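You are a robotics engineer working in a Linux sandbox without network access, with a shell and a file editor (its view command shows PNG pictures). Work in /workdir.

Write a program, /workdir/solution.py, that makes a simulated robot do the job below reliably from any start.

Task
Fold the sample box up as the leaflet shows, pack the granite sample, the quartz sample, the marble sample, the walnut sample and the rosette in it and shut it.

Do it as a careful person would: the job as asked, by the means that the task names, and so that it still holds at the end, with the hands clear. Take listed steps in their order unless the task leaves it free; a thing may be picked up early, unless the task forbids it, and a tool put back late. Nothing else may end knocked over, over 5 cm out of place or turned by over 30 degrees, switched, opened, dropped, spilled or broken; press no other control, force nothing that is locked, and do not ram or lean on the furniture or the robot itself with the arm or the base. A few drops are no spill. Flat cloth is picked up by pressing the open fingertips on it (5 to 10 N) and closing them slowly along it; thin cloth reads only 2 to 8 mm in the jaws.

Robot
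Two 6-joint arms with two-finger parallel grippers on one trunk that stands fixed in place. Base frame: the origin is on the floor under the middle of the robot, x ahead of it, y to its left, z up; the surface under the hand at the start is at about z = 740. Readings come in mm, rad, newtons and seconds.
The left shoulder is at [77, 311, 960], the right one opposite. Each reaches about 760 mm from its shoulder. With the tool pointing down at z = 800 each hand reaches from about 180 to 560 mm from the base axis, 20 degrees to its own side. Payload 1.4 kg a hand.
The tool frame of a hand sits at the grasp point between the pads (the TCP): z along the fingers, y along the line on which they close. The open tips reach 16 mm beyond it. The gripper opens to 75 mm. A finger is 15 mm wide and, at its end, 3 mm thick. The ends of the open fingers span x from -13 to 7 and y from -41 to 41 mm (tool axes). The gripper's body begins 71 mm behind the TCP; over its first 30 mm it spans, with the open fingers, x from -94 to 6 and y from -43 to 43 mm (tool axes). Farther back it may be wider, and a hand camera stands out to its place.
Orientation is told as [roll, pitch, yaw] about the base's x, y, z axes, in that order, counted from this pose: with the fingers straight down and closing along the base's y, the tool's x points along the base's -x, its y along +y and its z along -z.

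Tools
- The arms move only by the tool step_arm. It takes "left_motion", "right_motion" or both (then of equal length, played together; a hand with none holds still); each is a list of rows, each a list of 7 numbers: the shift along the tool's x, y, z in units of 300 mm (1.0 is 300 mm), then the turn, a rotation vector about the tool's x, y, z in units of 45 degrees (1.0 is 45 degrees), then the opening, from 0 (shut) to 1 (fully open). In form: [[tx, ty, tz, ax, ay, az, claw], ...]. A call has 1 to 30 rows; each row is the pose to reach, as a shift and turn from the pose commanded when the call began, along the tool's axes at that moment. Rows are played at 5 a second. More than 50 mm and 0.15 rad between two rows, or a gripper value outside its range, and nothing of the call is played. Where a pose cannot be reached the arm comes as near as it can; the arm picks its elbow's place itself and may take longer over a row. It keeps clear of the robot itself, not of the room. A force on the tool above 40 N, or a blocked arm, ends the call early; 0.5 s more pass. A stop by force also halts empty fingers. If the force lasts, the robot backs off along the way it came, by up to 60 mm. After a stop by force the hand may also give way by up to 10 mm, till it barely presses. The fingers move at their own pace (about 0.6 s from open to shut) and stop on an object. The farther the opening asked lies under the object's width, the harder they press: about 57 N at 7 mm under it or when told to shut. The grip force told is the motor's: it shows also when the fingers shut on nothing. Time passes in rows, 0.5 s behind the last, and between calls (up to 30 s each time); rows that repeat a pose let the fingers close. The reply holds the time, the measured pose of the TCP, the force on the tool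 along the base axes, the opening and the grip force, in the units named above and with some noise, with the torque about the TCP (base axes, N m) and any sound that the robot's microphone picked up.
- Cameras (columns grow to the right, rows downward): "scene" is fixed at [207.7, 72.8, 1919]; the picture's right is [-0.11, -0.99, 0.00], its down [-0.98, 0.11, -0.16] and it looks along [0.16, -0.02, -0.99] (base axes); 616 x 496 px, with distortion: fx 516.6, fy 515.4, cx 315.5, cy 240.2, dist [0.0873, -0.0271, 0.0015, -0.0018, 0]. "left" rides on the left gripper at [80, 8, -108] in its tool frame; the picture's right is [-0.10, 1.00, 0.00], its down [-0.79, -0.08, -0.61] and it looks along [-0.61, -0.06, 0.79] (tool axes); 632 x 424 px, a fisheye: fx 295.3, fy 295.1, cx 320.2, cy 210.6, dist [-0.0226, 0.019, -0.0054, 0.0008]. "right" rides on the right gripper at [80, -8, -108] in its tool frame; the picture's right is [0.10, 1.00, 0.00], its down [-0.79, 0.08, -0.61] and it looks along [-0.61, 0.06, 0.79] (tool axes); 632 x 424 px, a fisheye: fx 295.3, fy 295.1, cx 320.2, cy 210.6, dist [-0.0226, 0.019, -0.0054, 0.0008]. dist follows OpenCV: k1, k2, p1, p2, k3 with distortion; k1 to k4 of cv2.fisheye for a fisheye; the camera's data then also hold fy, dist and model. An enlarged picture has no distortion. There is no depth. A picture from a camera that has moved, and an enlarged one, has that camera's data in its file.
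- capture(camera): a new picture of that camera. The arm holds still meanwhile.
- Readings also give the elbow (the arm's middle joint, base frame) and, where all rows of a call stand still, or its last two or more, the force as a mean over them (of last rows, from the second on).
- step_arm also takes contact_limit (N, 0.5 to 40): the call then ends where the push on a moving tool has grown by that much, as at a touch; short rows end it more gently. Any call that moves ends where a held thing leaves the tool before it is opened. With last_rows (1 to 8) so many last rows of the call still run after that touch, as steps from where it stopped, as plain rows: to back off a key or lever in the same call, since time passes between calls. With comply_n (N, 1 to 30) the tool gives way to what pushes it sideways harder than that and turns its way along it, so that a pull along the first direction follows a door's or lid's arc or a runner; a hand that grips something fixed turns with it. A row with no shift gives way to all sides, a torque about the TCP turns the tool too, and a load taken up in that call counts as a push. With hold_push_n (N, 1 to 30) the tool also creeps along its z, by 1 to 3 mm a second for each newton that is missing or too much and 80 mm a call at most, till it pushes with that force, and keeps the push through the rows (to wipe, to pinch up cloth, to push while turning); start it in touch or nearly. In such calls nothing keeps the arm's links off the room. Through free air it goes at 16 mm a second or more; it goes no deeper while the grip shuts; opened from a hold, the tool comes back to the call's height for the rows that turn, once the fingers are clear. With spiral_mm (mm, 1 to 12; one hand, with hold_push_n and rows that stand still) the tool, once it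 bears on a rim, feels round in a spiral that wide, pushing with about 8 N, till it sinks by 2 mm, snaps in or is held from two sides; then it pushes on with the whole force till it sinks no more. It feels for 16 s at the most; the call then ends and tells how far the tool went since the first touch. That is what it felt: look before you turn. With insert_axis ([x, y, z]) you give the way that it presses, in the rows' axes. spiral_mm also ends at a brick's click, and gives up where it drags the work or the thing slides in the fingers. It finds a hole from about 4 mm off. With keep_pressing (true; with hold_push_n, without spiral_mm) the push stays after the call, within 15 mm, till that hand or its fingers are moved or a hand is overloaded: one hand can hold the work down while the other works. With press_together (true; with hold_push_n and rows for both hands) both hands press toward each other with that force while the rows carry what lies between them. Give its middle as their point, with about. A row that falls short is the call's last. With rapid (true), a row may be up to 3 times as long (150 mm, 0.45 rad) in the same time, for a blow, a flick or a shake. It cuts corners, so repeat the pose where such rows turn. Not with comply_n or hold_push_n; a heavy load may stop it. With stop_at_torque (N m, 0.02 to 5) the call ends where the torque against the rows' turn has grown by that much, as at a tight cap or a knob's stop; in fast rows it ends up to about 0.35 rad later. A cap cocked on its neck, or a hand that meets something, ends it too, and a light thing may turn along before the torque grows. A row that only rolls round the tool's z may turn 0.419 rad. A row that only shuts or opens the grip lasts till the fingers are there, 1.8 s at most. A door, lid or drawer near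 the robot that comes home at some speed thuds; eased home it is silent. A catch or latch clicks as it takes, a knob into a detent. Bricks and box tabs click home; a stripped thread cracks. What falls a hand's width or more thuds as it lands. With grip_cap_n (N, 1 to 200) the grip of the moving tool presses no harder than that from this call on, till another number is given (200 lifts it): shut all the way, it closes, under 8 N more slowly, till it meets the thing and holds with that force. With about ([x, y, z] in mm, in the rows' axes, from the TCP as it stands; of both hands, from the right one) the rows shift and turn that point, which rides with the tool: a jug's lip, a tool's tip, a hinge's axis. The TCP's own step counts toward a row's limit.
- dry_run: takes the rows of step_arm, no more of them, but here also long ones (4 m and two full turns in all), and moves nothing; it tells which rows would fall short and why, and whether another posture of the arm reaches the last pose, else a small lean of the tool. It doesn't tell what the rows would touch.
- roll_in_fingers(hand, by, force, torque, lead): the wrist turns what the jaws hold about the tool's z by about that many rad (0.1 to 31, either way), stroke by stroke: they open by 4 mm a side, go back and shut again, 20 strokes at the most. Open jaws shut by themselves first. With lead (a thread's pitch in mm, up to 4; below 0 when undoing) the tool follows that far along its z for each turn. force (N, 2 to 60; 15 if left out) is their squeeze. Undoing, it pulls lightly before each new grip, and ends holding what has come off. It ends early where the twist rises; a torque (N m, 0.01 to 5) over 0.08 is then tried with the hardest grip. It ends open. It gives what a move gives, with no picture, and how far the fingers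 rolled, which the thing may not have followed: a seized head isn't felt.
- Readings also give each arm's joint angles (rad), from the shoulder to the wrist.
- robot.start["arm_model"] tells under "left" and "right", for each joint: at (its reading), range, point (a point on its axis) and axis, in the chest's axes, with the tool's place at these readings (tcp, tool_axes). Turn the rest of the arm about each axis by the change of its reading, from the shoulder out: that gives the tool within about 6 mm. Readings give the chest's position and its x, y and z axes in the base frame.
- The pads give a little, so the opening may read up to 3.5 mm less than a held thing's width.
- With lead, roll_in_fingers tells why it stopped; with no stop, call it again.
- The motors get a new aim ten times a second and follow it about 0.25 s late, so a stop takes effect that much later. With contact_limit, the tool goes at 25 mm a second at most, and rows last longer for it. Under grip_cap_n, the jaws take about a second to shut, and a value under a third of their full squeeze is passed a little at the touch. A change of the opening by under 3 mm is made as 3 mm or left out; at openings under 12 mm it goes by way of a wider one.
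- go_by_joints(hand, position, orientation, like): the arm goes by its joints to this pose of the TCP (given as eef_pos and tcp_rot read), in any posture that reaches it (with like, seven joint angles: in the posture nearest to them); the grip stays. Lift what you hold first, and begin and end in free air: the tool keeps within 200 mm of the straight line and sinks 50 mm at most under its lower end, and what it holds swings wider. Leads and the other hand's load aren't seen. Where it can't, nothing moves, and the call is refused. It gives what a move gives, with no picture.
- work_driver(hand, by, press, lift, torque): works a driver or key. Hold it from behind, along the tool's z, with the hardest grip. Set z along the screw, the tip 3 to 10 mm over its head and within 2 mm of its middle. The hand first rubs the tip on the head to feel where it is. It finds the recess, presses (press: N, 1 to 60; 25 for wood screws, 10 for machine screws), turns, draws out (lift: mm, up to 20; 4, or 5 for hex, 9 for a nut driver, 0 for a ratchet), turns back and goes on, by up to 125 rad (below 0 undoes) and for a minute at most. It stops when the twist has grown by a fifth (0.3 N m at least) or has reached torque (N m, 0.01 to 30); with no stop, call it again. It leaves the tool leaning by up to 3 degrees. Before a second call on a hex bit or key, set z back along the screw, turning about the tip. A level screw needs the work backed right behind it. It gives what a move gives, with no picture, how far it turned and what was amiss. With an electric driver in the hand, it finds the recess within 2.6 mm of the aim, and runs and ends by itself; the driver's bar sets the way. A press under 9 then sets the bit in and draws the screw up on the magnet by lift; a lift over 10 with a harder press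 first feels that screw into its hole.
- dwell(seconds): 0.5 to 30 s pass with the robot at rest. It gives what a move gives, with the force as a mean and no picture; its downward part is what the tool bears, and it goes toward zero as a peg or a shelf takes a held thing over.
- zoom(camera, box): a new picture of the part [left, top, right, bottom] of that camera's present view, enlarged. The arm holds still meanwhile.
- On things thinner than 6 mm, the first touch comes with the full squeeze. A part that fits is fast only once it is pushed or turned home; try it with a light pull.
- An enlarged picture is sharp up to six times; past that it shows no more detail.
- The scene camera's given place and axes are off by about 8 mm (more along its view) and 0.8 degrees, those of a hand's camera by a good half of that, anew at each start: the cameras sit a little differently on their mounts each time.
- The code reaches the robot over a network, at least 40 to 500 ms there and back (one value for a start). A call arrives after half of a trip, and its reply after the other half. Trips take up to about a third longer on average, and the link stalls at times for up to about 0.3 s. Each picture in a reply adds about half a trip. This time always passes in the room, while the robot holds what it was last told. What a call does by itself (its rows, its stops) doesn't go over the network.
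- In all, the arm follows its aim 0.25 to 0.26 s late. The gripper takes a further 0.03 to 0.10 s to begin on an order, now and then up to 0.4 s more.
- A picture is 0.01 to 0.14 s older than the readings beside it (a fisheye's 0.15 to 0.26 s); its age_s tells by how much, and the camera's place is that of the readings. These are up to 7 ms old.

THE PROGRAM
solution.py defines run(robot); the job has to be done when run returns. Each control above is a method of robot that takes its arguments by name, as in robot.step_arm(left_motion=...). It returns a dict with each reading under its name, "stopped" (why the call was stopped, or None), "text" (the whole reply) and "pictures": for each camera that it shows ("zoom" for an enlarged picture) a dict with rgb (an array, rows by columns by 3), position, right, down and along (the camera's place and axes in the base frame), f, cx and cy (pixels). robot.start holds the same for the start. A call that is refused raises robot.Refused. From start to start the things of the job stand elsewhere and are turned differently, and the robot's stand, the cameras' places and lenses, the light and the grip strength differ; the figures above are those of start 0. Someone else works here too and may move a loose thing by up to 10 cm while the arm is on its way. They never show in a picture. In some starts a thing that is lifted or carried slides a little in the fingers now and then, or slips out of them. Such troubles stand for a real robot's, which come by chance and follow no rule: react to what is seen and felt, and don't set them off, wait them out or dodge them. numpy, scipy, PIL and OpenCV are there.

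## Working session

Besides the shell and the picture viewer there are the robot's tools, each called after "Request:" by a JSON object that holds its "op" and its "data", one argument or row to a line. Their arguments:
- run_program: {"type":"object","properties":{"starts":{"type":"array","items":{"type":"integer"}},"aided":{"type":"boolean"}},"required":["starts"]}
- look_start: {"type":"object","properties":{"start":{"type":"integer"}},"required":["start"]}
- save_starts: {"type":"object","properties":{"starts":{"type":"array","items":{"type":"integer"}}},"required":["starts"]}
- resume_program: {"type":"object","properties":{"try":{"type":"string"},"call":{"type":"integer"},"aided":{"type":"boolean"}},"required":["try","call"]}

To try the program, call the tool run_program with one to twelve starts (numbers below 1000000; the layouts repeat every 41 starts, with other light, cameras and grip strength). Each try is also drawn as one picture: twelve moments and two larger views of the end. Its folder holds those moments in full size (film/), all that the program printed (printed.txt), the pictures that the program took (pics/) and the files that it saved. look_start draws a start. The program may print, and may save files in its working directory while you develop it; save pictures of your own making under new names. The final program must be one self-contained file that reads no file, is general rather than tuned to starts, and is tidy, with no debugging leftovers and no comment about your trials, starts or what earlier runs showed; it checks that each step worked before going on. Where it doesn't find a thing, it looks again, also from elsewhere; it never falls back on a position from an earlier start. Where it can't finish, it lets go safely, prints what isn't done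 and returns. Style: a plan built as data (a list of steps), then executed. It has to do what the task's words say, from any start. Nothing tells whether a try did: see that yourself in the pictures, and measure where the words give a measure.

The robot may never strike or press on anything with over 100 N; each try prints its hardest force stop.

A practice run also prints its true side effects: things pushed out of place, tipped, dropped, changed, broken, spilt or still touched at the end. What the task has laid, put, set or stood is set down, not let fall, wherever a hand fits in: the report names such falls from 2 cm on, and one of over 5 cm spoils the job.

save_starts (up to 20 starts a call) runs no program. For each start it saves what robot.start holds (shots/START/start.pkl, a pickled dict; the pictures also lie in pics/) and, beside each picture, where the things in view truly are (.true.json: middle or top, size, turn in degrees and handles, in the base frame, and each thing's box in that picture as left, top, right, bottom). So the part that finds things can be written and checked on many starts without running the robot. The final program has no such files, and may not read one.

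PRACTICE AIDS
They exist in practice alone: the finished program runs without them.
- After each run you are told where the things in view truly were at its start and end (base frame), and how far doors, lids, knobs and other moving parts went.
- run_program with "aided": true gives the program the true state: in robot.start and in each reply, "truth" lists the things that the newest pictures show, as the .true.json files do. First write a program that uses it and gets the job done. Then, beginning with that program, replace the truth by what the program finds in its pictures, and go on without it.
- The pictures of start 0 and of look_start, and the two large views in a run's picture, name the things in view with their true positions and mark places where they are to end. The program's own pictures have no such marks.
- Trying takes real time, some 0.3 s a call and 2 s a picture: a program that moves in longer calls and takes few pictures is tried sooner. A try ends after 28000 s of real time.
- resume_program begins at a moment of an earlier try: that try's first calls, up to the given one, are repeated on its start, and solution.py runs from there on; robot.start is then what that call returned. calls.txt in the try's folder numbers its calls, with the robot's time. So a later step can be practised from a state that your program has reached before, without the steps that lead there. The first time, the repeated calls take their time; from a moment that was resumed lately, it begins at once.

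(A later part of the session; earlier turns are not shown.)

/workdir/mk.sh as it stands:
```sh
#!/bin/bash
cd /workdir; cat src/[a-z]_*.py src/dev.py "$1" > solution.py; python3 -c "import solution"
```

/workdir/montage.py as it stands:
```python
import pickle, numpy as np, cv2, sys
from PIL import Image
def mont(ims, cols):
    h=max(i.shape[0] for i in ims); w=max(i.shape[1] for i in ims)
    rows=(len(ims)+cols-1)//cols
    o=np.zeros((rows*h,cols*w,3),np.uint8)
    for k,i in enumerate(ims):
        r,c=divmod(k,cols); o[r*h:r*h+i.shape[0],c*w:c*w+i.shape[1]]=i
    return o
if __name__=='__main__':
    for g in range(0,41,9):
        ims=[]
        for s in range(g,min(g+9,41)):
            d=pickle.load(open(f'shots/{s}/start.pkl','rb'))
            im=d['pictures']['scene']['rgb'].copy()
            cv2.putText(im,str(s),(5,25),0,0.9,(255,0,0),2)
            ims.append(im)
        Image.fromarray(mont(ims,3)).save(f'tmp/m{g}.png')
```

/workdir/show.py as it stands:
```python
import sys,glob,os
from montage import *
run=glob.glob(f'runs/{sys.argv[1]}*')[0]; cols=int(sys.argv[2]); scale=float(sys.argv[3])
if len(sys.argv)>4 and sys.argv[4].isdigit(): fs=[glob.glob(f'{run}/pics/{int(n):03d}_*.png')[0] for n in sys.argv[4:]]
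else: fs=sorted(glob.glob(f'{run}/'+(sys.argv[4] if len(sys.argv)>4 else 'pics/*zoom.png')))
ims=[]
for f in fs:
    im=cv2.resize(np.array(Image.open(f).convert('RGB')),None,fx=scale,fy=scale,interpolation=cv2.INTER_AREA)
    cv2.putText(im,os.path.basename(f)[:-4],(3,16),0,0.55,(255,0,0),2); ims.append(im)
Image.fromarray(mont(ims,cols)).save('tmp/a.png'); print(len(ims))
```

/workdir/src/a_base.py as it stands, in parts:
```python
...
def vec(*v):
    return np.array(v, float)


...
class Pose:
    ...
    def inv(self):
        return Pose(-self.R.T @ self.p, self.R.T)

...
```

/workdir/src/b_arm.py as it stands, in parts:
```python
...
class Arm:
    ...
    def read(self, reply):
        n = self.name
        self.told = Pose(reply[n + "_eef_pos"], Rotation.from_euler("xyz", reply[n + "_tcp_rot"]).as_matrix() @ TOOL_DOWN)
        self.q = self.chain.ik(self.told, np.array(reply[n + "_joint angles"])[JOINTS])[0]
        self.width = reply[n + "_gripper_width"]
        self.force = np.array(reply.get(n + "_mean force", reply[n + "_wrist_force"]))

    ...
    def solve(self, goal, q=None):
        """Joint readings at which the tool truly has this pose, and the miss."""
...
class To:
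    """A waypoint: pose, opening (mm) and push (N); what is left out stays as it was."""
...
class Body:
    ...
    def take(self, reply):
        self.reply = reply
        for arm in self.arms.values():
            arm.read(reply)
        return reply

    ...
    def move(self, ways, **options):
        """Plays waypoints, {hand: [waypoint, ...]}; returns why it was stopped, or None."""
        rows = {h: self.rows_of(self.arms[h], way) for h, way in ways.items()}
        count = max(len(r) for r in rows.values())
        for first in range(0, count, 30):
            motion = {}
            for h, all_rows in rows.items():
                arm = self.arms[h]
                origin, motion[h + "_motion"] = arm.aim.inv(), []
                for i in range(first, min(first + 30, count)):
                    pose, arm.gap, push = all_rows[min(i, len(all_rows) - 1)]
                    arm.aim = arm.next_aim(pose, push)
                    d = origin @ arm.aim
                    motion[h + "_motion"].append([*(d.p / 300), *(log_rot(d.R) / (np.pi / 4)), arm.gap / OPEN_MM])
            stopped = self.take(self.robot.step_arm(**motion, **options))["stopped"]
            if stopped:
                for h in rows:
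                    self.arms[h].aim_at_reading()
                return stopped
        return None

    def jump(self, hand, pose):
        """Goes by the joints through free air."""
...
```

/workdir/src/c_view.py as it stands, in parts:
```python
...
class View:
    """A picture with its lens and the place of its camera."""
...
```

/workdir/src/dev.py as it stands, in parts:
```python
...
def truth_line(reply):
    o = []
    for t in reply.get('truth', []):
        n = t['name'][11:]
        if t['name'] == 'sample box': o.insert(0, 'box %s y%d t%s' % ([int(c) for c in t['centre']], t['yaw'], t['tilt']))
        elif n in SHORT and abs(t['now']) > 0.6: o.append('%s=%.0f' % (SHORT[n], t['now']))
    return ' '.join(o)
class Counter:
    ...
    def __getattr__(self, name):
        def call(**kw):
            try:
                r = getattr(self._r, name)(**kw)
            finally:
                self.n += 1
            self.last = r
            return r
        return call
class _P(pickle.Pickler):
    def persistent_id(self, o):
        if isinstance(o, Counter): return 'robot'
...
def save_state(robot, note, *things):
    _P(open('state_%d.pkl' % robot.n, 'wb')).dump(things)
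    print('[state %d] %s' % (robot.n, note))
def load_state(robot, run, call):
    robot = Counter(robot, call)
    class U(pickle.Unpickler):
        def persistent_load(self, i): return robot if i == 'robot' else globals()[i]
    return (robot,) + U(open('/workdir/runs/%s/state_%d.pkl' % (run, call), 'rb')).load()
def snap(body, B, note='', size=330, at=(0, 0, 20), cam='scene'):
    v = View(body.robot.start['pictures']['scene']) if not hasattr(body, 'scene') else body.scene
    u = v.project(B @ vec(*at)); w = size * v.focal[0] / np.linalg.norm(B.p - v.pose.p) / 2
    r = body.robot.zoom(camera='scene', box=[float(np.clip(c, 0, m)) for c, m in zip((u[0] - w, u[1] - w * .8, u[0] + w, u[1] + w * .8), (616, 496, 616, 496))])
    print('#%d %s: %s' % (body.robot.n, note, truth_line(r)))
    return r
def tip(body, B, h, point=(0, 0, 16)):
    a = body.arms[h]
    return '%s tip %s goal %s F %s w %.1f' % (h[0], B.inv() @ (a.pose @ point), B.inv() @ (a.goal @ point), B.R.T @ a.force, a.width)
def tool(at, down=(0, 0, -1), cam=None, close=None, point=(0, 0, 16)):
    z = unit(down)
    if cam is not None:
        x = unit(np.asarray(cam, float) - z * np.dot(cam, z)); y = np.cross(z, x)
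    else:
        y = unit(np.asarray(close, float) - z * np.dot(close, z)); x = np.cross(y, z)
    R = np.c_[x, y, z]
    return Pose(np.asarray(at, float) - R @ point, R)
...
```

View /workdir/tmp/a.png

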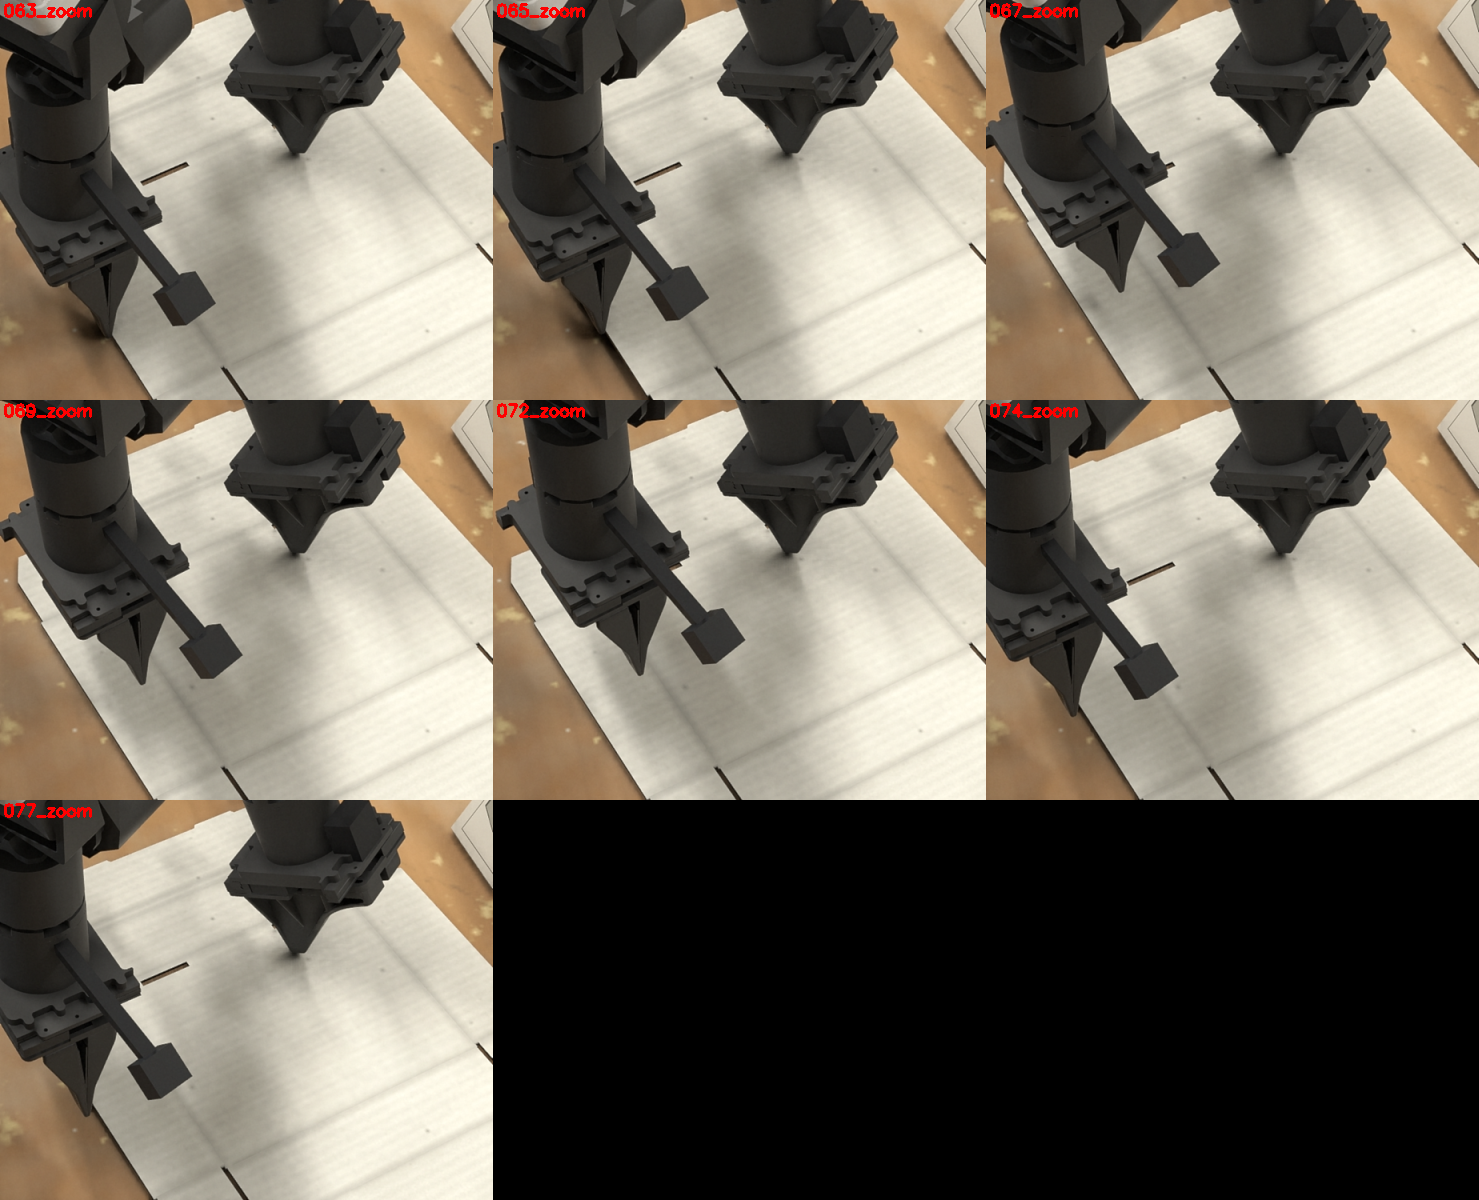

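```bash
cd /workdir
cat > exp/e3.py <<'EOF'
def run(robot):
    robot, body, B = load_state(robot, '009_start39', 46)
    hold = lambda z: B @ tool((-40, -40, z), down=B.R.T @ (0.35, -0.35, -1), cam=B.R.T @ (-1, 1, 0))
    body.jump('left', hold(90)); body.move({'left': [To(gap=0), To(hold(10)), To(hold(2), push=(0, 0, -10))]})
    for lean, gap in ((40, 30), (25, 0)):
        dn = (-np.sin(np.radians(lean)), 0, -np.cos(np.radians(lean)))
        T = tool((0, 0, 0), down=dn, cam=(0, 1, 0)); sg = np.sign(T.R[0, 1])
        pt = (0, sg * gap / 2, 16)
        P = lambda x, z: B @ tool((x, 20, z), down=dn, cam=(0, 1, 0), point=pt)
        body.jump('right', P(160, 90)); body.move({'right': [To(gap=gap), To(P(155, 10)), To(P(154, 0), speed=50), To(P(148, 0), speed=30)]})
        print(tip(body, B, 'right', pt))
        def arc(a, n=3.0, r=51.3):
            d = vec(np.cos(np.radians(a)), 0, np.sin(np.radians(a)))
            return To(P(96.5 + r * d[0], r * d[2]), push=B.R @ (-n * d), speed=40)
        body.move({'right': [arc(0), To(rows=2)]}); print(tip(body, B, 'right', pt)); snap(body, B, 'pushed', 200, (148, 20, 20))
        for a in (10, 20, 30, 45):
            body.move({'right': [arc(a - 5), arc(a), To(rows=2)]}); print(tip(body, B, 'right', pt)); snap(body, B, a, 200, (148, 20, 20))
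        body.move({'right': [To(P(175, 36), push=(0, 0, 0), speed=50)]}); snap(body, B, 'let go', 200, (148, 20, 20))
        save_state(robot, 'let go', body, B)
EOF
./mk.sh exp/e3.py
```

```text
(no output)
```

Request:
{"op": "resume_program", "data": {
  "try": "009_start39",
  "call": 46,
  "aided": true
}}

```text
start 39: the program ran to its end; ended at 75 s after 30 calls; force stops 0; side effects: sample box is still touched; picture: runs/011_start39/film.png
truly, at the start (base frame, mm): sample box middle [420.0, -113.0, 741.0], turned -165.0 degrees; granite sample middle [377.0, 186.0, 750.0], turned 70.0 degrees; sample box inside top [420.0, -114.0, 743.0], turned -165.0 degrees; quartz sample middle [477.0, 130.0, 750.0], turned -102.0 degrees; marble sample middle [259.0, 308.0, 750.0], turned 135.0 degrees; walnut sample middle [607.0, 226.0, 749.0], turned -94.0 degrees; rosette middle [506.0, 245.0, 750.0], turned -142.0 degrees; sample box right front ear middle [275.0, -39.0, 741.0], turned to -0.0 degrees (shut 90.0, open 0.0); sample box inner wall middle [378.0, 47.0, 741.0], turned to -0.0 degrees (shut 90.0, open 0.0); sample box right side middle [301.0, -143.0, 741.0], turned to 0.0 degrees (shut 90.0, open 0.0); sample box front wall middle [393.0, -9.0, 741.0], turned to -0.0 degrees (shut 90.0, open 0.0); sample box wall top middle [386.0, 19.0, 741.0], turned to -0.0 degrees (shut 90.0, open 0.0); sample box left front ear middle [511.0, 22.0, 741.0], turned to -0.0 degrees (shut 90.0, open 0.0); sample box right back ear middle [328.0, -246.0, 741.0], turned to 0.0 degrees (shut 90.0, open 0.0); sample box back wall middle [447.0, -216.0, 741.0], turned to -0.0 degrees (shut 90.0, open 0.0); sample box left side middle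 [538.0, -82.0, 741.0], turned to 0.0 degrees (shut 90.0, open 0.0)
truly, at the end (base frame, mm): sample box middle [420.0, -113.0, 741.0], turned -165.0 degrees; granite sample middle [377.0, 186.0, 750.0], turned 70.0 degrees; sample box inside top [420.0, -114.0, 743.0], turned -165.0 degrees; quartz sample middle [477.0, 130.0, 750.0], turned -102.0 degrees; marble sample middle [259.0, 308.0, 750.0], turned 135.0 degrees; walnut sample middle [607.0, 226.0, 749.0], turned -94.0 degrees; rosette middle [506.0, 245.0, 750.0], turned -142.0 degrees; sample box front wall middle [393.0, -9.0, 741.0], turned to 0.0 degrees (shut 90.0, open 0.0); sample box right side middle [301.0, -143.0, 741.0], turned to -0.0 degrees (shut 90.0, open 0.0); sample box wall top middle [386.0, 19.0, 742.0], turned to -0.0 degrees (shut 90.0, open 0.0); sample box left side middle [538.0, -82.0, 741.0], turned to 0.0 degrees (shut 90.0, open 0.0); sample box left front ear middle [511.0, 22.0, 741.0], turned to 0.0 degrees (shut 90.0, open 0.0); sample box right back ear middle [328.0, -246.0, 741.0], turned to 0.0 degrees (shut 90.0, open 0.0); sample box inner wall middle [378.0, 47.0, 742.0], turned to -0.0 degrees (shut 90.0, open 0.0); sample box right front ear middle [275.0, -39.0, 741.0], turned to 0.0 degrees (shut 90.0, open 0.0); sample box back wall middle [447.0, -216.0, 741.0], turned to 0.0 degrees (shut 90.0, open 0.0)
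truly, parts that move: sample box right front ear turns from 90 (shut) to 0 (open) degrees: -0 at the start, -0 to -0 on the way, 0 at the end; sample box inner wall turns from 90 (shut) to 0 (open) degrees: -0 at the start, -0 to -0 on the way, -0 at the end; sample box right side turns from 90 (shut) to 0 (open) degrees: 0 at the start, 0 to 0 on the way, -0 at the end; sample box front wall turns from 90 (shut) to 0 (open) degrees: -0 at the start, -0 to -0 on the way, 0 at the end; sample box wall top turns from 90 (shut) to 0 (open) degrees: -0 at the start, -0 to -0 on the way, -0 at the end; sample box left front ear turns from 90 (shut) to 0 (open) degrees: -0 at the start, -0 to -0 on the way, 0 at the end; sample box right back ear turns from 90 (shut) to 0 (open) degrees: 0 at the start, 0 to 0 on the way, 0 at the end; sample box back wall turns from 90 (shut) to 0 (open) degrees: -0 at the start, -0 to -0 on the way, 0 at the end
r tip [159.4  19.   87.2] goal [148.  20.  -0.] F [-0.5  0.6  0.6] w 30.1
r tip [148.2  15.5  92.8] goal [147.8  20.   -0. ] F [ 1.2 -1.4 -0.3] w 30.1
#52 pushed: box [420, -113, 741] y-165 t0
r tip [146.1  13.5 102.3] goal [147.   20.    8.9] F [ 0.5 -0.6 -2.3] w 30.1
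#54 10: box [420, -113, 741] y-165 t0
r tip [145.5  14.6 109.9] goal [144.7  20.   17.5] F [ 1.3  0.  -2.6] w 30.1
#56 20: box [420, -113, 741] y-165 t0
r tip [144.2  15.8 116.3] goal [140.9  20.   25.6] F [ 0.5 -0.6 -1.7] w 30.1
#58 30: box [420, -113, 741] y-165 t0
r tip [140.2  17.4 124.3] goal [132.8  20.   36.3] F [ 2.2  0.3 -1.1] w 30.1
#60 45: box [420, -113, 741] y-165 t0
#62 let go: box [420, -113, 741] y-165 t0
[state 62] let go
r tip [153.9  21.6   0.5] goal [148.  20.  -0.] F [ 8.3 -1.8 10.2] w 0.0
r tip [131.2  14.1   7.1] goal [147.8  20.   -0. ] F [4.1 0.1 3.6] w 0.0
#66 pushed: box [420, -113, 741] y-165 t0
r tip [129.7  12.4  17.3] goal [147.1  20.    8.9] F [-0.   0.3 -2.3] w 0.0
#68 10: box [420, -113, 741] y-165 t0
r tip [129.1  12.5  23.5] goal [144.7  20.   17.5] F [ 0.3  0.3 -2.1] w 0.0
#70 20: box [420, -113, 741] y-165 t0
r tip [129.8  14.2  30. ] goal [141.   20.   25.6] F [ 1.2  0.3 -1.5] w 0.0
#72 30: box [420, -113, 741] y-165 t0
r tip [126.8  15.2  38. ] goal [132.8  20.   36.3] F [ 0.4 -0.4 -1.9] w 0.0
#74 45: box [420, -113, 741] y-165 t0
#76 let go: box [420, -113, 741] y-165 t0
[state 76] let go
```

```bash
cd /workdir; python3 - <<'EOF'
s=open('src/dev.py').read()
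s=s.replace("""            self.last = r
""","""            self.last = r
            odd = [l for l in r['text'].split('\\n') if name in ('step_arm', 'go_by_joints') and not l.startswith(('time_s', 'left_', 'right_', 'chest ')) and 'joints allow a turn' not in l]
            if odd or r['stopped']: print('  <%d %s: %s | %s>' % (self.n, name, r['stopped'], ' / '.join(odd)[:400]))
""")
open('src/dev.py','w').write(s)
EOF
cat > exp/e3.py <<'EOF'
def run(robot):
    robot, body, B = load_state(robot, '009_start39', 46)
    hold = lambda z: B @ tool((-40, -40, z), down=B.R.T @ (0.35, -0.35, -1), cam=B.R.T @ (-1, 1, 0))
    body.jump('left', hold(90)); body.move({'left': [To(gap=0), To(hold(10)), To(hold(2), push=(0, 0, -10))]})
    for lean, gap in ((40, 30),):
        dn = (-np.sin(np.radians(lean)), 0, -np.cos(np.radians(lean)))
        T = tool((0, 0, 0), down=dn, cam=(0, 1, 0)); sg = np.sign(T.R[0, 1])
        pt = (0, sg * gap / 2, 16)
        P = lambda x, z: B @ tool((x, 20, z), down=dn, cam=(0, 1, 0), point=pt)
        body.jump('right', P(160, 90)); print(body.arms['right'].q, body.arms['right'].solve(P(150,0)))
        print(robot.dry_run(right_motion=[[0,0,0.1,0,0,0,1],[0,0,0.2,0,0,0,1]])['text'])
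        body.move({'right': [To(gap=gap), To(P(155, 10)), To(P(154, 0), speed=50), To(P(148, 0), speed=30)]})
        print(body.reply['text'], body.reply.keys())
        robot.capture(camera='scene')
EOF
./mk.sh exp/e3.py
```

```text
(no output)
```

Request:
{"op": "resume_program", "data": {
  "try": "009_start39",
  "call": 46,
  "aided": true
}}

```text
start 39: the program ran to its end; ended at 52 s after 6 calls; force stops 0; side effects: sample box is still touched; picture: runs/012_start39/film.png
truly, at the start (base frame, mm): sample box middle [420.0, -113.0, 741.0], turned -165.0 degrees; granite sample middle [377.0, 186.0, 750.0], turned 70.0 degrees; sample box inside top [420.0, -114.0, 743.0], turned -165.0 degrees; quartz sample middle [477.0, 130.0, 750.0], turned -102.0 degrees; marble sample middle [259.0, 308.0, 750.0], turned 135.0 degrees; walnut sample middle [607.0, 226.0, 749.0], turned -94.0 degrees; rosette middle [506.0, 245.0, 750.0], turned -142.0 degrees; sample box right front ear middle [275.0, -39.0, 741.0], turned to -0.0 degrees (shut 90.0, open 0.0); sample box inner wall middle [378.0, 47.0, 741.0], turned to -0.0 degrees (shut 90.0, open 0.0); sample box right side middle [301.0, -143.0, 741.0], turned to 0.0 degrees (shut 90.0, open 0.0); sample box front wall middle [393.0, -9.0, 741.0], turned to -0.0 degrees (shut 90.0, open 0.0); sample box wall top middle [386.0, 19.0, 741.0], turned to -0.0 degrees (shut 90.0, open 0.0); sample box left front ear middle [511.0, 22.0, 741.0], turned to -0.0 degrees (shut 90.0, open 0.0); sample box right back ear middle [328.0, -246.0, 741.0], turned to 0.0 degrees (shut 90.0, open 0.0); sample box back wall middle [447.0, -216.0, 741.0], turned to -0.0 degrees (shut 90.0,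 open 0.0); sample box left side middle [538.0, -82.0, 741.0], turned to 0.0 degrees (shut 90.0, open 0.0)
truly, at the end (base frame, mm): sample box middle [420.0, -113.0, 741.0], turned -165.0 degrees; granite sample middle [377.0, 186.0, 750.0], turned 70.0 degrees; sample box inside top [420.0, -114.0, 743.0], turned -165.0 degrees; quartz sample middle [477.0, 130.0, 750.0], turned -102.0 degrees; marble sample middle [259.0, 308.0, 750.0], turned 135.0 degrees; walnut sample middle [607.0, 226.0, 749.0], turned -94.0 degrees; rosette middle [506.0, 245.0, 750.0], turned -142.0 degrees; sample box front wall middle [393.0, -9.0, 741.0], turned to 0.0 degrees (shut 90.0, open 0.0); sample box wall top middle [386.0, 19.0, 742.0], turned to -0.0 degrees (shut 90.0, open 0.0); sample box left side middle [538.0, -82.0, 742.0], turned to 0.0 degrees (shut 90.0, open 0.0); sample box left front ear middle [511.0, 22.0, 742.0], turned to 0.0 degrees (shut 90.0, open 0.0); sample box right side middle [301.0, -143.0, 741.0], turned to -0.0 degrees (shut 90.0, open 0.0); sample box inner wall middle [378.0, 47.0, 742.0], turned to -0.0 degrees (shut 90.0, open 0.0); sample box right back ear middle [328.0, -246.0, 741.0], turned to 0.0 degrees (shut 90.0, open 0.0); sample box back wall middle [447.0, -216.0, 741.0], turned to 0.0 degrees (shut 90.0, open 0.0); sample box right front ear middle [275.0, -39.0, 741.0], turned to 0.0 degrees (shut 90.0, open 0.0)
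truly, parts that move: sample box right front ear turns from 90 (shut) to 0 (open) degrees: -0 at the start, -0 to -0 on the way, 0 at the end; sample box inner wall turns from 90 (shut) to 0 (open) degrees: -0 at the start, -0 to -0 on the way, -0 at the end; sample box right side turns from 90 (shut) to 0 (open) degrees: 0 at the start, 0 to 0 on the way, -0 at the end; sample box front wall turns from 90 (shut) to 0 (open) degrees: -0 at the start, -0 to -0 on the way, 0 at the end; sample box wall top turns from 90 (shut) to 0 (open) degrees: -0 at the start, -0 to -0 on the way, -0 at the end; sample box left front ear turns from 90 (shut) to 0 (open) degrees: -0 at the start, -0 to -0 on the way, 0 at the end; sample box right back ear turns from 90 (shut) to 0 (open) degrees: 0 at the start, 0 to 0 on the way, 0 at the end; sample box back wall turns from 90 (shut) to 0 (open) degrees: -0 at the start, -0 to -0 on the way, 0 at the end
[ 1.  -0.3  2.8  0.   2.  -1. ] (array([ 1. ,  0.4,  2.9, -0.7,  2. , -1. ]), np.float64(0.010531515768434474))
every row is in reach
  <51 step_arm: None | right hand out of reach, approached as far as the arm can: row 2 (row 2: the arm would meet the robot's body; short by 25.0 mm and 0.0 rad)>
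time_s: 51.9
left_eef_pos: [438.2, -61.1, 761.9]
left_tcp_rot: [-0.028, -0.462, -0.778]
left_wrist_force: [0.5, -0.2, 12.9]
left_wrist_torque: [0.12, 0.06, 0.01]
left_gripper_width: 0.0
left_grip_force: 41.6
left_joint angles: [0.75, 0.939, 0.0, 1.365, 0.375, 1.531, -0.024]
left_elbow: [230.1, 141.0, 1116.0]
right_eef_pos: [272.3, -168.9, 852.1]
right_tcp_rot: [-0.714, 0.004, 1.812]
right_wrist_force: [0.5, 0.4, -2.6]
right_wrist_torque: [0.05, -0.04, -0.02]
right_gripper_width: 30.1
right_grip_force: 0.1
right_joint angles: [0.997, -0.243, 0.0, 2.824, 0.002, 2.039, -0.951]
right_elbow: [35.9, -337.1, 1216.0]
right hand out of reach, approached as far as the arm can: row 2 (row 2: the arm would meet the robot's body; short by 25.0 mm and 0.0 rad)
right joints allow a turn about the tool's z of: [3.316, -0.175]
chest position: [-0.2, 0.0, 959.9]
chest axes: [[1.0, 0.0, 0.0002], [0.0, 1.0, 0.0], [-0.0002, 0.0, 1.0]] dict_keys(['stopped', 'text', 'time_s', 'left_eef_pos', 'left_tcp_rot', 'left_wrist_force', 'left_wrist_torque', 'left_gripper_width', 'left_grip_force', 'left_joint angles', 'left_elbow', 'right_eef_pos', 'right_tcp_rot', 'right_wrist_force', 'right_wrist_torque', 'right_gripper_width', 'right_grip_force', 'right_joint angles', 'right_elbow', 'right hand out of reach, approached as far as the arm can', "right joints allow a turn about the tool's z of", 'chest position', 'chest axes', 'truth', 'pictures'])
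```

```bash
cd /workdir; python3 - <<'EOF'
s=open('src/b_arm.py').read()
s=s.replace("""            stopped = self.take(self.robot.step_arm(**motion, **options))["stopped"]
""","""            reply = self.take(self.robot.step_arm(**motion, **options))
            stopped = reply["stopped"] or next((key for key in reply if "out of reach" in key), None)
""")
open('src/b_arm.py','w').write(s)
EOF
cat > exp/e3.py <<'EOF'
def run(robot):
    robot, body, B = load_state(robot, '009_start39', 46)
    hold = lambda z: B @ tool((-40, -40, z), down=B.R.T @ (0.35, -0.35, -1), cam=B.R.T @ (-1, 1, 0))
    body.jump('left', hold(90)); body.move({'left': [To(gap=0), To(hold(10)), To(hold(2), push=(0, 0, -10))]})
    for lean, gap in ((10, 75),):
        dn = (-np.sin(np.radians(lean)), 0, -np.cos(np.radians(lean)))
        T = tool((0, 0, 0), down=dn, cam=(0, 1, 0)); sg = np.sign(T.R[0, 1])
        pt = (0, sg * gap / 2, 16)
        P = lambda x, z: B @ tool((x, 20, z), down=dn, cam=(0, 1, 0), point=pt)
        body.jump('right', P(160, 90)); body.move({'right': [To(gap=gap), To(P(155, 10)), To(P(153, -1), speed=50), To(P(148, -1), speed=30)]})
        print(tip(body, B, 'right', pt))
        def arc(a, n=3.0, r=51.3):
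            d = vec(np.cos(np.radians(a)), 0, np.sin(np.radians(a)))
            return To(P(96.5 + r * d[0], r * d[2] - 1), push=B.R @ (-n * d), speed=40)
        body.move({'right': [arc(0), To(rows=2)]}); print(tip(body, B, 'right', pt)); snap(body, B, 'pushed', 200, (148, 20, 20))
        for a in (10, 20, 30, 45):
            body.move({'right': [arc(a - 5), arc(a), To(rows=2)]}); print(tip(body, B, 'right', pt)); snap(body, B, a, 200, (148, 20, 20))
        save_state(robot, 'up', body, B)
        body.move({'right': [To(P(165, 50), push=(0, 0, 0), speed=50)]}); snap(body, B, 'let go', 200, (148, 20, 20))
        save_state(robot, 'let go', body, B)
EOF
./mk.sh exp/e3.py
```

```text
(no output)
```

Request:
{"op": "resume_program", "data": {
  "try": "009_start39",
  "call": 46,
  "aided": true
}}

```text
start 39: the program ran to its end; ended at 62 s after 16 calls; force stops 0; side effects: sample box is still touched; picture: runs/013_start39/film.png
truly, at the start (base frame, mm): sample box middle [420.0, -113.0, 741.0], turned -165.0 degrees; granite sample middle [377.0, 186.0, 750.0], turned 70.0 degrees; sample box inside top [420.0, -114.0, 743.0], turned -165.0 degrees; quartz sample middle [477.0, 130.0, 750.0], turned -102.0 degrees; marble sample middle [259.0, 308.0, 750.0], turned 135.0 degrees; walnut sample middle [607.0, 226.0, 749.0], turned -94.0 degrees; rosette middle [506.0, 245.0, 750.0], turned -142.0 degrees; sample box right front ear middle [275.0, -39.0, 741.0], turned to -0.0 degrees (shut 90.0, open 0.0); sample box inner wall middle [378.0, 47.0, 741.0], turned to -0.0 degrees (shut 90.0, open 0.0); sample box right side middle [301.0, -143.0, 741.0], turned to 0.0 degrees (shut 90.0, open 0.0); sample box front wall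 middle [393.0, -9.0, 741.0], turned to -0.0 degrees (shut 90.0, open 0.0); sample box wall top middle [386.0, 19.0, 741.0], turned to -0.0 degrees (shut 90.0, open 0.0); sample box left front ear middle [511.0, 22.0, 741.0], turned to -0.0 degrees (shut 90.0, open 0.0); sample box right back ear middle [328.0, -246.0, 741.0], turned to 0.0 degrees (shut 90.0, open 0.0); sample box back wall middle [447.0, -216.0, 741.0], turned to -0.0 degrees (shut 90.0, open 0.0); sample box left side middle [538.0, -82.0, 741.0], turned to 0.0 degrees (shut 90.0, open 0.0)
truly, at the end (base frame, mm): sample box middle [421.0, -113.0, 741.0], turned -165.0 degrees; granite sample middle [377.0, 186.0, 750.0], turned 70.0 degrees; sample box inside top [421.0, -114.0, 743.0], turned -165.0 degrees; quartz sample middle [477.0, 130.0, 750.0], turned -102.0 degrees; marble sample middle [259.0, 308.0, 750.0], turned 135.0 degrees; walnut sample middle [607.0, 226.0, 749.0], turned -94.0 degrees; sample box front wall middle [393.0, -9.0, 742.0], turned to 0.0 degrees (shut 90.0, open 0.0); sample box right side middle [303.0, -144.0, 742.0], turned to 1.0 degrees (shut 90.0, open 0.0); sample box wall top middle [386.0, 19.0, 742.0], turned to -0.0 degrees (shut 90.0, open 0.0); sample box left side middle [539.0, -81.0, 742.0], turned to 0.0 degrees (shut 90.0, open 0.0); sample box left front ear middle [511.0, 23.0, 742.0], turned to 0.0 degrees (shut 90.0, open 0.0); sample box right back ear middle [330.0, -247.0, 742.0], turned to 0.0 degrees (shut 90.0, open 0.0); sample box inner wall middle [378.0, 46.0, 742.0], turned to -0.0 degrees (shut 90.0, open 0.0); sample box right front ear middle [275.0, -40.0, 742.0], turned to 0.0 degrees (shut 90.0, open 0.0); sample box back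 wall middle [448.0, -216.0, 741.0], turned to 0.0 degrees (shut 90.0, open 0.0); sample box left back ear middle [566.0, -185.0, 742.0], turned to 0.0 degrees (shut 90.0, open 0.0)
truly, parts that move: sample box right front ear turns from 90 (shut) to 0 (open) degrees: -0 at the start, -0 to -0 on the way, 0 at the end; sample box inner wall turns from 90 (shut) to 0 (open) degrees: -0 at the start, -0 to -0 on the way, -0 at the end; sample box right side turns from 90 (shut) to 0 (open) degrees: 0 at the start, 0 to 1 on the way, 1 at the end; sample box front wall turns from 90 (shut) to 0 (open) degrees: -0 at the start, -0 to -0 on the way, 0 at the end; sample box wall top turns from 90 (shut) to 0 (open) degrees: -0 at the start, -0 to -0 on the way, -0 at the end; sample box left front ear turns from 90 (shut) to 0 (open) degrees: -0 at the start, -0 to -0 on the way, 0 at the end; sample box right back ear turns from 90 (shut) to 0 (open) degrees: 0 at the start, 0 to 0 on the way, 0 at the end; sample box back wall turns from 90 (shut) to 0 (open) degrees: -0 at the start, -0 to -0 on the way, 0 at the end
r tip [152.5  19.   -0.4] goal [148.  20.  -1.] F [5.5 0.5 4.7] w 75.0
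r tip [145.2  19.7   0.1] goal [147.8  20.   -1. ] F [6.2 0.1 2.6] w 75.0
#52 pushed: box [421, -113, 741] y-165 t0
r tip [137.2  16.4   5.5] goal [147.   20.    7.9] F [ 1.5  0.7 -3.3] w 75.0
#54 10: box [421, -113, 741] y-165 t0 RS=1
r tip [126.2  11.9  17.2] goal [144.7  20.   16.5] F [ 0.4 -0.3 -2.5] w 75.0
#56 20: box [421, -113, 741] y-165 t0 RS=1
r tip [123.7  14.5  25.5] goal [141.   20.   24.6] F [ 1.2 -0.1 -1. ] w 75.0
#58 30: box [421, -113, 741] y-165 t0 RS=1
  <59 step_arm: None | right hand out of reach, approached as far as the arm can: row 2 (row 2: the arm would meet the other arm; short by 3.0 mm and 0.0 rad)>
r tip [123.   15.9  28.2] goal [123.   15.9  28.2] F [ 1.  -0.4 -0.8] w 75.0
#60 45: box [421, -113, 741] y-165 t0 RS=1
[state 60] up
#62 let go: box [421, -113, 741] y-165 t0 RS=1
[state 62] let go
```

```bash
cd /workdir; cat >> src/dev.py <<'EOF'
def hzoom(body, h, point=(0, 0, 16), w=60, note=''):
    a = body.arms[h]
    v = View(body.robot.start['pictures'][h]) if h in body.robot.start.get('pictures', {}) else None
    c = a.mount.inv() @ vec(*point); r = np.hypot(c[0], c[1]); u = vec(320.2, 210.6) + 295.3 * np.arctan2(r, c[2]) * c[:2] / r
    r = body.robot.zoom(camera=h, box=[float(np.clip(c, 0, m)) for c, m in zip((u[0] - w, u[1] - w * .67, u[0] + w, u[1] + w * .67), (632, 424, 632, 424))])
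    print('#%d %s: %s' % (body.robot.n, note, truth_line(r)))
    return View(r['pictures']['zoom'], a.pose @ a.mount)
EOF
cat > exp/e3.py <<'EOF'
def run(robot):
    robot, body, B = load_state(robot, '009_start39', 46)
    hold = lambda z: B @ tool((-60, -40, z), down=B.R.T @ (0.35, -0.45, -1), cam=B.R.T @ (-1, 1, 0))
    body.jump('left', hold(90)); body.move({'left': [To(gap=0), To(hold(10)), To(hold(2), push=(0, 0, -10))]})
    for lean, gap in ((10, 60),):
        dn = (-np.sin(np.radians(lean)), 0, -np.cos(np.radians(lean)))
        T = tool((0, 0, 0), down=dn, cam=(0, 1, 0)); sg = np.sign(T.R[0, 1])
        pt = (0, sg * gap / 2, 16)
        P = lambda x, z: B @ tool((x, 50, z), down=dn, cam=(0, 1, 0), point=pt)
        body.jump('right', P(160, 90)); body.move({'right': [To(gap=gap), To(P(155, 10)), To(P(153, -1), speed=50)]})
        print(tip(body, B, 'right', pt)); hzoom(body, 'right', pt, 40)
        for x, z, n in ((148, -1, 0), (148, -1, 1), (148, -1, 2), (148, -1, 3), (148, 1, 3), (148, 3, 3), (148, 5, 3), (148, 8, 3)):
            body.move({'right': [To(P(x, z), push=B.R @ vec(-n, 0, 0), speed=20), To(rows=2)]})
            print(tip(body, B, 'right', pt)); hzoom(body, 'right', pt, 40)
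EOF
./mk.sh exp/e3.py
```

```text
(no output)
```

Request:
{"op": "resume_program", "data": {
  "try": "009_start39",
  "call": 46,
  "aided": true
}}

```text
start 39: the program ran to its end; ended at 64 s after 21 calls; force stops 0; side effects: sample box is still touched; picture: runs/014_start39/film.png
truly, at the start (base frame, mm): sample box middle [420.0, -113.0, 741.0], turned -165.0 degrees; granite sample middle [377.0, 186.0, 750.0], turned 70.0 degrees; sample box inside top [420.0, -114.0, 743.0], turned -165.0 degrees; quartz sample middle [477.0, 130.0, 750.0], turned -102.0 degrees; marble sample middle [259.0, 308.0, 750.0], turned 135.0 degrees; walnut sample middle [607.0, 226.0, 749.0], turned -94.0 degrees; rosette middle [506.0, 245.0, 750.0], turned -142.0 degrees; sample box right front ear middle [275.0, -39.0, 741.0], turned to -0.0 degrees (shut 90.0, open 0.0); sample box inner wall middle [378.0, 47.0, 741.0], turned to -0.0 degrees (shut 90.0, open 0.0); sample box right side middle [301.0, -143.0, 741.0], turned to 0.0 degrees (shut 90.0, open 0.0); sample box front wall middle [393.0, -9.0, 741.0], turned to -0.0 degrees (shut 90.0, open 0.0); sample box wall top middle [386.0, 19.0, 741.0], turned to -0.0 degrees (shut 90.0, open 0.0); sample box left front ear middle [511.0, 22.0, 741.0], turned to -0.0 degrees (shut 90.0, open 0.0); sample box right back ear middle [328.0, -246.0, 741.0], turned to 0.0 degrees (shut 90.0, open 0.0); sample box back wall middle [447.0, -216.0, 741.0], turned to -0.0 degrees (shut 90.0, open 0.0); sample box left side middle [538.0, -82.0, 741.0], turned to 0.0 degrees (shut 90.0, open 0.0)
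truly, at the end (base frame, mm): sample box middle [421.0, -113.0, 741.0], turned -165.0 degrees; granite sample middle [377.0, 186.0, 750.0], turned 70.0 degrees; sample box inside top [421.0, -114.0, 743.0], turned -165.0 degrees; quartz sample middle [477.0, 130.0, 750.0], turned -102.0 degrees; marble sample middle [259.0, 308.0, 750.0], turned 135.0 degrees; sample box right side middle [303.0, -144.0, 742.0], turned to 1.1 degrees (shut 90.0, open 0.0); sample box right back ear middle [330.0, -247.0, 742.0], turned to 0.0 degrees (shut 90.0, open 0.0); sample box front wall middle [393.0, -9.0, 742.0], turned to 0.0 degrees (shut 90.0, open 0.0); sample box left side middle [539.0, -81.0, 742.0], turned to 0.0 degrees (shut 90.0, open 0.0); sample box left front ear middle [511.0, 23.0, 742.0], turned to 0.0 degrees (shut 90.0, open 0.0); sample box wall top middle [386.0, 19.0, 742.0], turned to -0.0 degrees (shut 90.0, open 0.0); sample box back wall middle [448.0, -216.0, 741.0], turned to 0.0 degrees (shut 90.0, open 0.0); sample box inner wall middle [378.0, 46.0, 742.0], turned to -0.0 degrees (shut 90.0, open 0.0); sample box right front ear middle [275.0, -40.0, 742.0], turned to 0.0 degrees (shut 90.0, open 0.0); sample box left back ear middle [566.0, -184.0, 742.0], turned to 0.0 degrees (shut 90.0, open 0.0); sample box right lid wing middle [368.0, -347.0, 742.0], turned to 0.0 degrees (shut 90.0, open 0.0)
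truly, parts that move: sample box right front ear turns from 90 (shut) to 0 (open) degrees: -0 at the start, -0 to -0 on the way, 0 at the end; sample box inner wall turns from 90 (shut) to 0 (open) degrees: -0 at the start, -0 to -0 on the way, -0 at the end; sample box right side turns from 90 (shut) to 0 (open) degrees: 0 at the start, 0 to 2.2 on the way, 1.1 at the end; sample box front wall turns from 90 (shut) to 0 (open) degrees: -0 at the start, -0 to -0 on the way, 0 at the end; sample box wall top turns from 90 (shut) to 0 (open) degrees: -0 at the start, -0 to -0 on the way, -0 at the end; sample box left front ear turns from 90 (shut) to 0 (open) degrees: -0 at the start, -0 to -0 on the way, 0 at the end; sample box right back ear turns from 90 (shut) to 0 (open) degrees: 0 at the start, 0 to 0 on the way, 0 at the end; sample box back wall turns from 90 (shut) to 0 (open) degrees: -0 at the start, -0 to -0 on the way, 0 at the end
r tip [154.4  49.7  -0.5] goal [153.  50.  -1.] F [ 0.7 -1.7  4.8] w 60.0
#51 : box [420, -113, 741] y-165 t0
r tip [154.   49.8  -0.5] goal [148.  50.  -1.] F [ 5.  -1.7  5.1] w 60.1
#53 : box [420, -113, 741] y-165 t0
r tip [153.7  49.7  -0.4] goal [148.  50.  -1.] F [ 4.3 -0.8  4.9] w 60.2
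#55 : box [420, -113, 741] y-165 t0
r tip [153.3  49.8  -0.3] goal [148.  50.  -1.] F [ 4.9 -0.9  4.3] w 60.2
#57 : box [420, -113, 741] y-165 t0
r tip [145.5  49.3   0.1] goal [148.  50.  -1.] F [ 3.8 -0.9  2.3] w 60.2
#59 : box [420, -113, 741] y-165 t0
r tip [145.1  49.9   0.5] goal [148.  50.   1.] F [ 3.1  0.  -2.2] w 60.2
#61 : box [421, -113, 741] y-165 t0
r tip [145.1  50.    2.2] goal [148.  50.   3.] F [ 1.9 -0.  -3.7] w 60.2
#63 : box [421, -113, 741] y-165 t0 RS=2
r tip [128.9  45.1   8.3] goal [148.  50.   5.] F [-0.3  0.1 -3.5] w 60.0
#65 : box [421, -113, 741] y-165 t0 RS=1
r tip [123.   44.   13.1] goal [148.  50.   8.] F [ 0.6 -0.5 -2.2] w 60.0
#67 : box [421, -113, 741] y-165 t0 RS=1
```

```bash
cd /workdir; python3 show.py 014 3 0.7
```

```text
9
```

View /workdir/tmp/a.png

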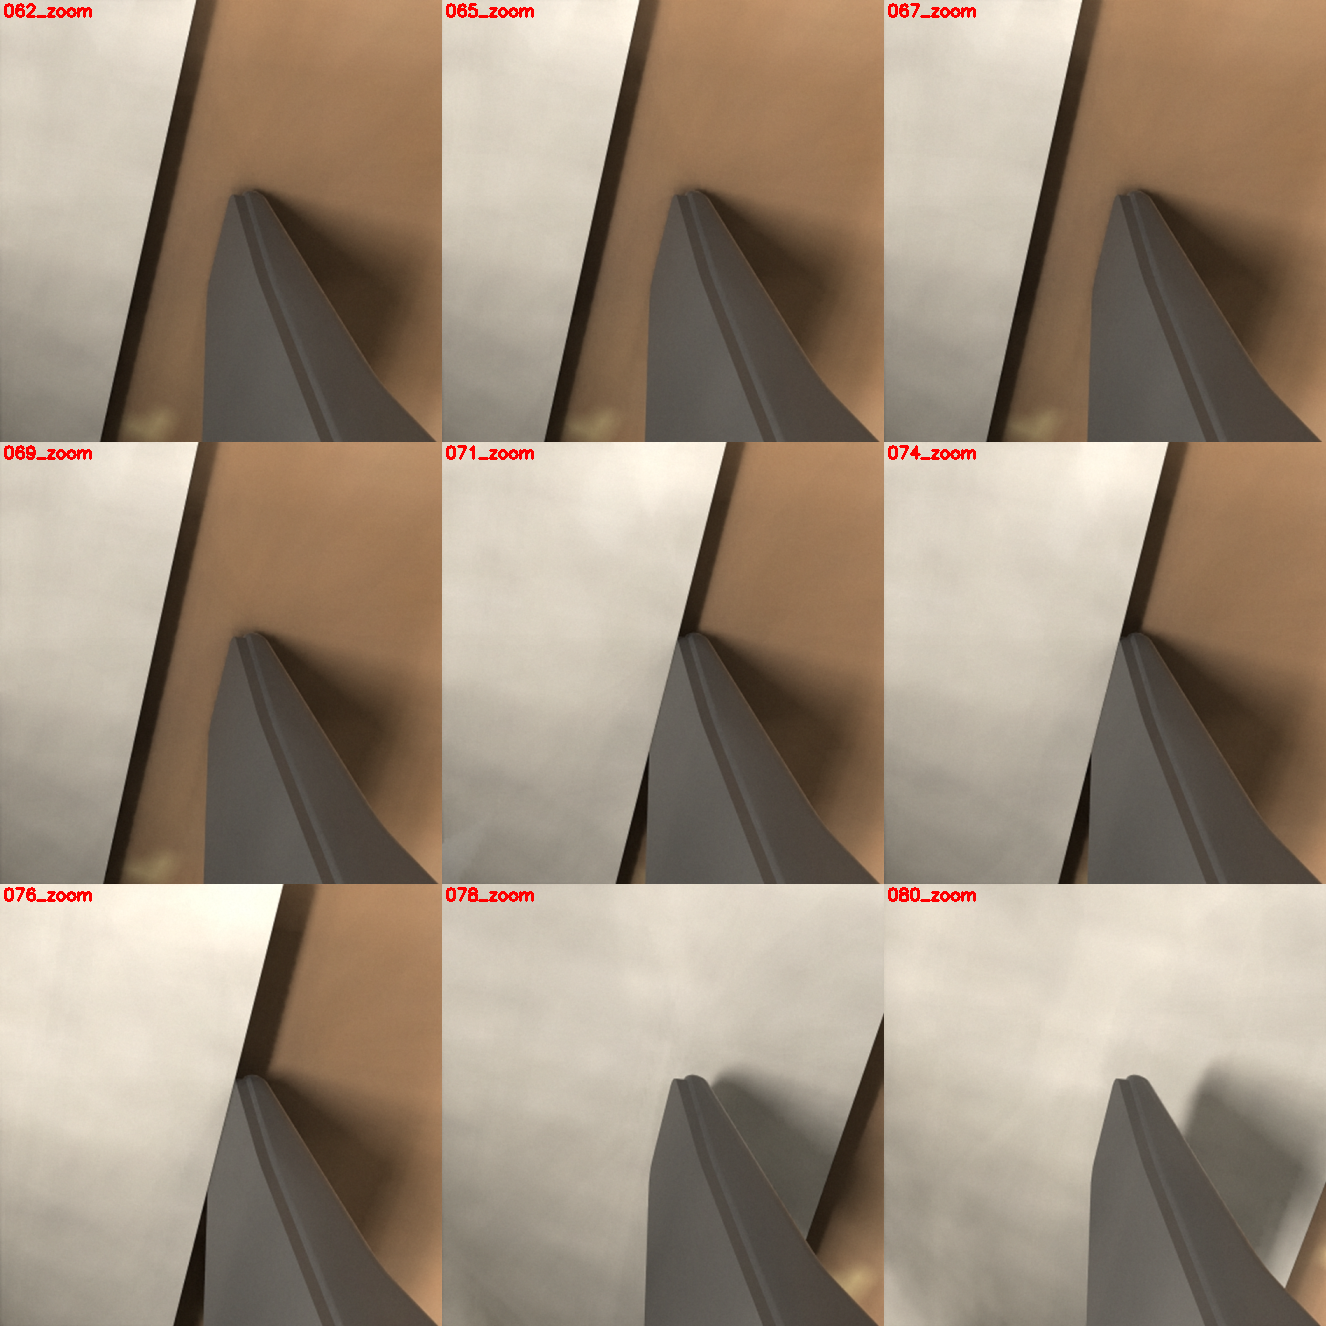

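```bash
cd /workdir
cat > exp/e3.py <<'EOF'
def run(robot):
    robot, body, B = load_state(robot, '009_start39', 46)
    hold = lambda z: B @ tool((-60, -40, z), down=B.R.T @ (0.35, -0.45, -1), cam=B.R.T @ (-1, 1, 0))
    body.jump('left', hold(90)); body.move({'left': [To(gap=0), To(hold(10)), To(hold(2), push=(0, 0, -15))]})
    for lean, gap in ((10, 60),):
        dn = (-np.sin(np.radians(lean)), 0, -np.cos(np.radians(lean)))
        T = tool((0, 0, 0), down=dn, cam=(0, 1, 0)); sg = np.sign(T.R[0, 1])
        pt = (0, sg * gap / 2, 16)
        P = lambda x, z: B @ tool((x, 50, z), down=dn, cam=(0, 1, 0), point=pt)
        body.jump('right', P(160, 90)); body.move({'right': [To(gap=gap), To(P(155, 10)), To(P(151, -1), speed=50)]})
        def arc(a, n=8.0, r=50):
            d = vec(np.cos(np.radians(a)), 0, np.sin(np.radians(a)))
            return To(P(96.5 + r * d[0], r * d[2] - 1), push=B.R @ (-n * d), speed=50)
        body.move({'right': [arc(0), To(rows=2)], 'left': [To(push=B.R @ vec(4, 0, -15), speed=50)]})
        print(tip(body, B, 'right', pt), tip(body, B, 'left')); hzoom(body, 'right', pt, 40)
        save_state(robot, 'pushed', body, B)
        for a in (10, 20, 30, 45):
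            body.move({'right': [arc(a - 5), arc(a), To(rows=2)]}); print(tip(body, B, 'right', pt)); hzoom(body, 'right', pt, 40, a)
        save_state(robot, 'up', body, B)
        body.move({'right': [arc(45, 0), To(P(165, 50), push=(0, 0, 0), speed=50)]}); snap(body, B, 'let go', 200, (148, 20, 20))
        save_state(robot, 'let go', body, B)
EOF
./mk.sh exp/e3.py
```

```text
(no output)
```

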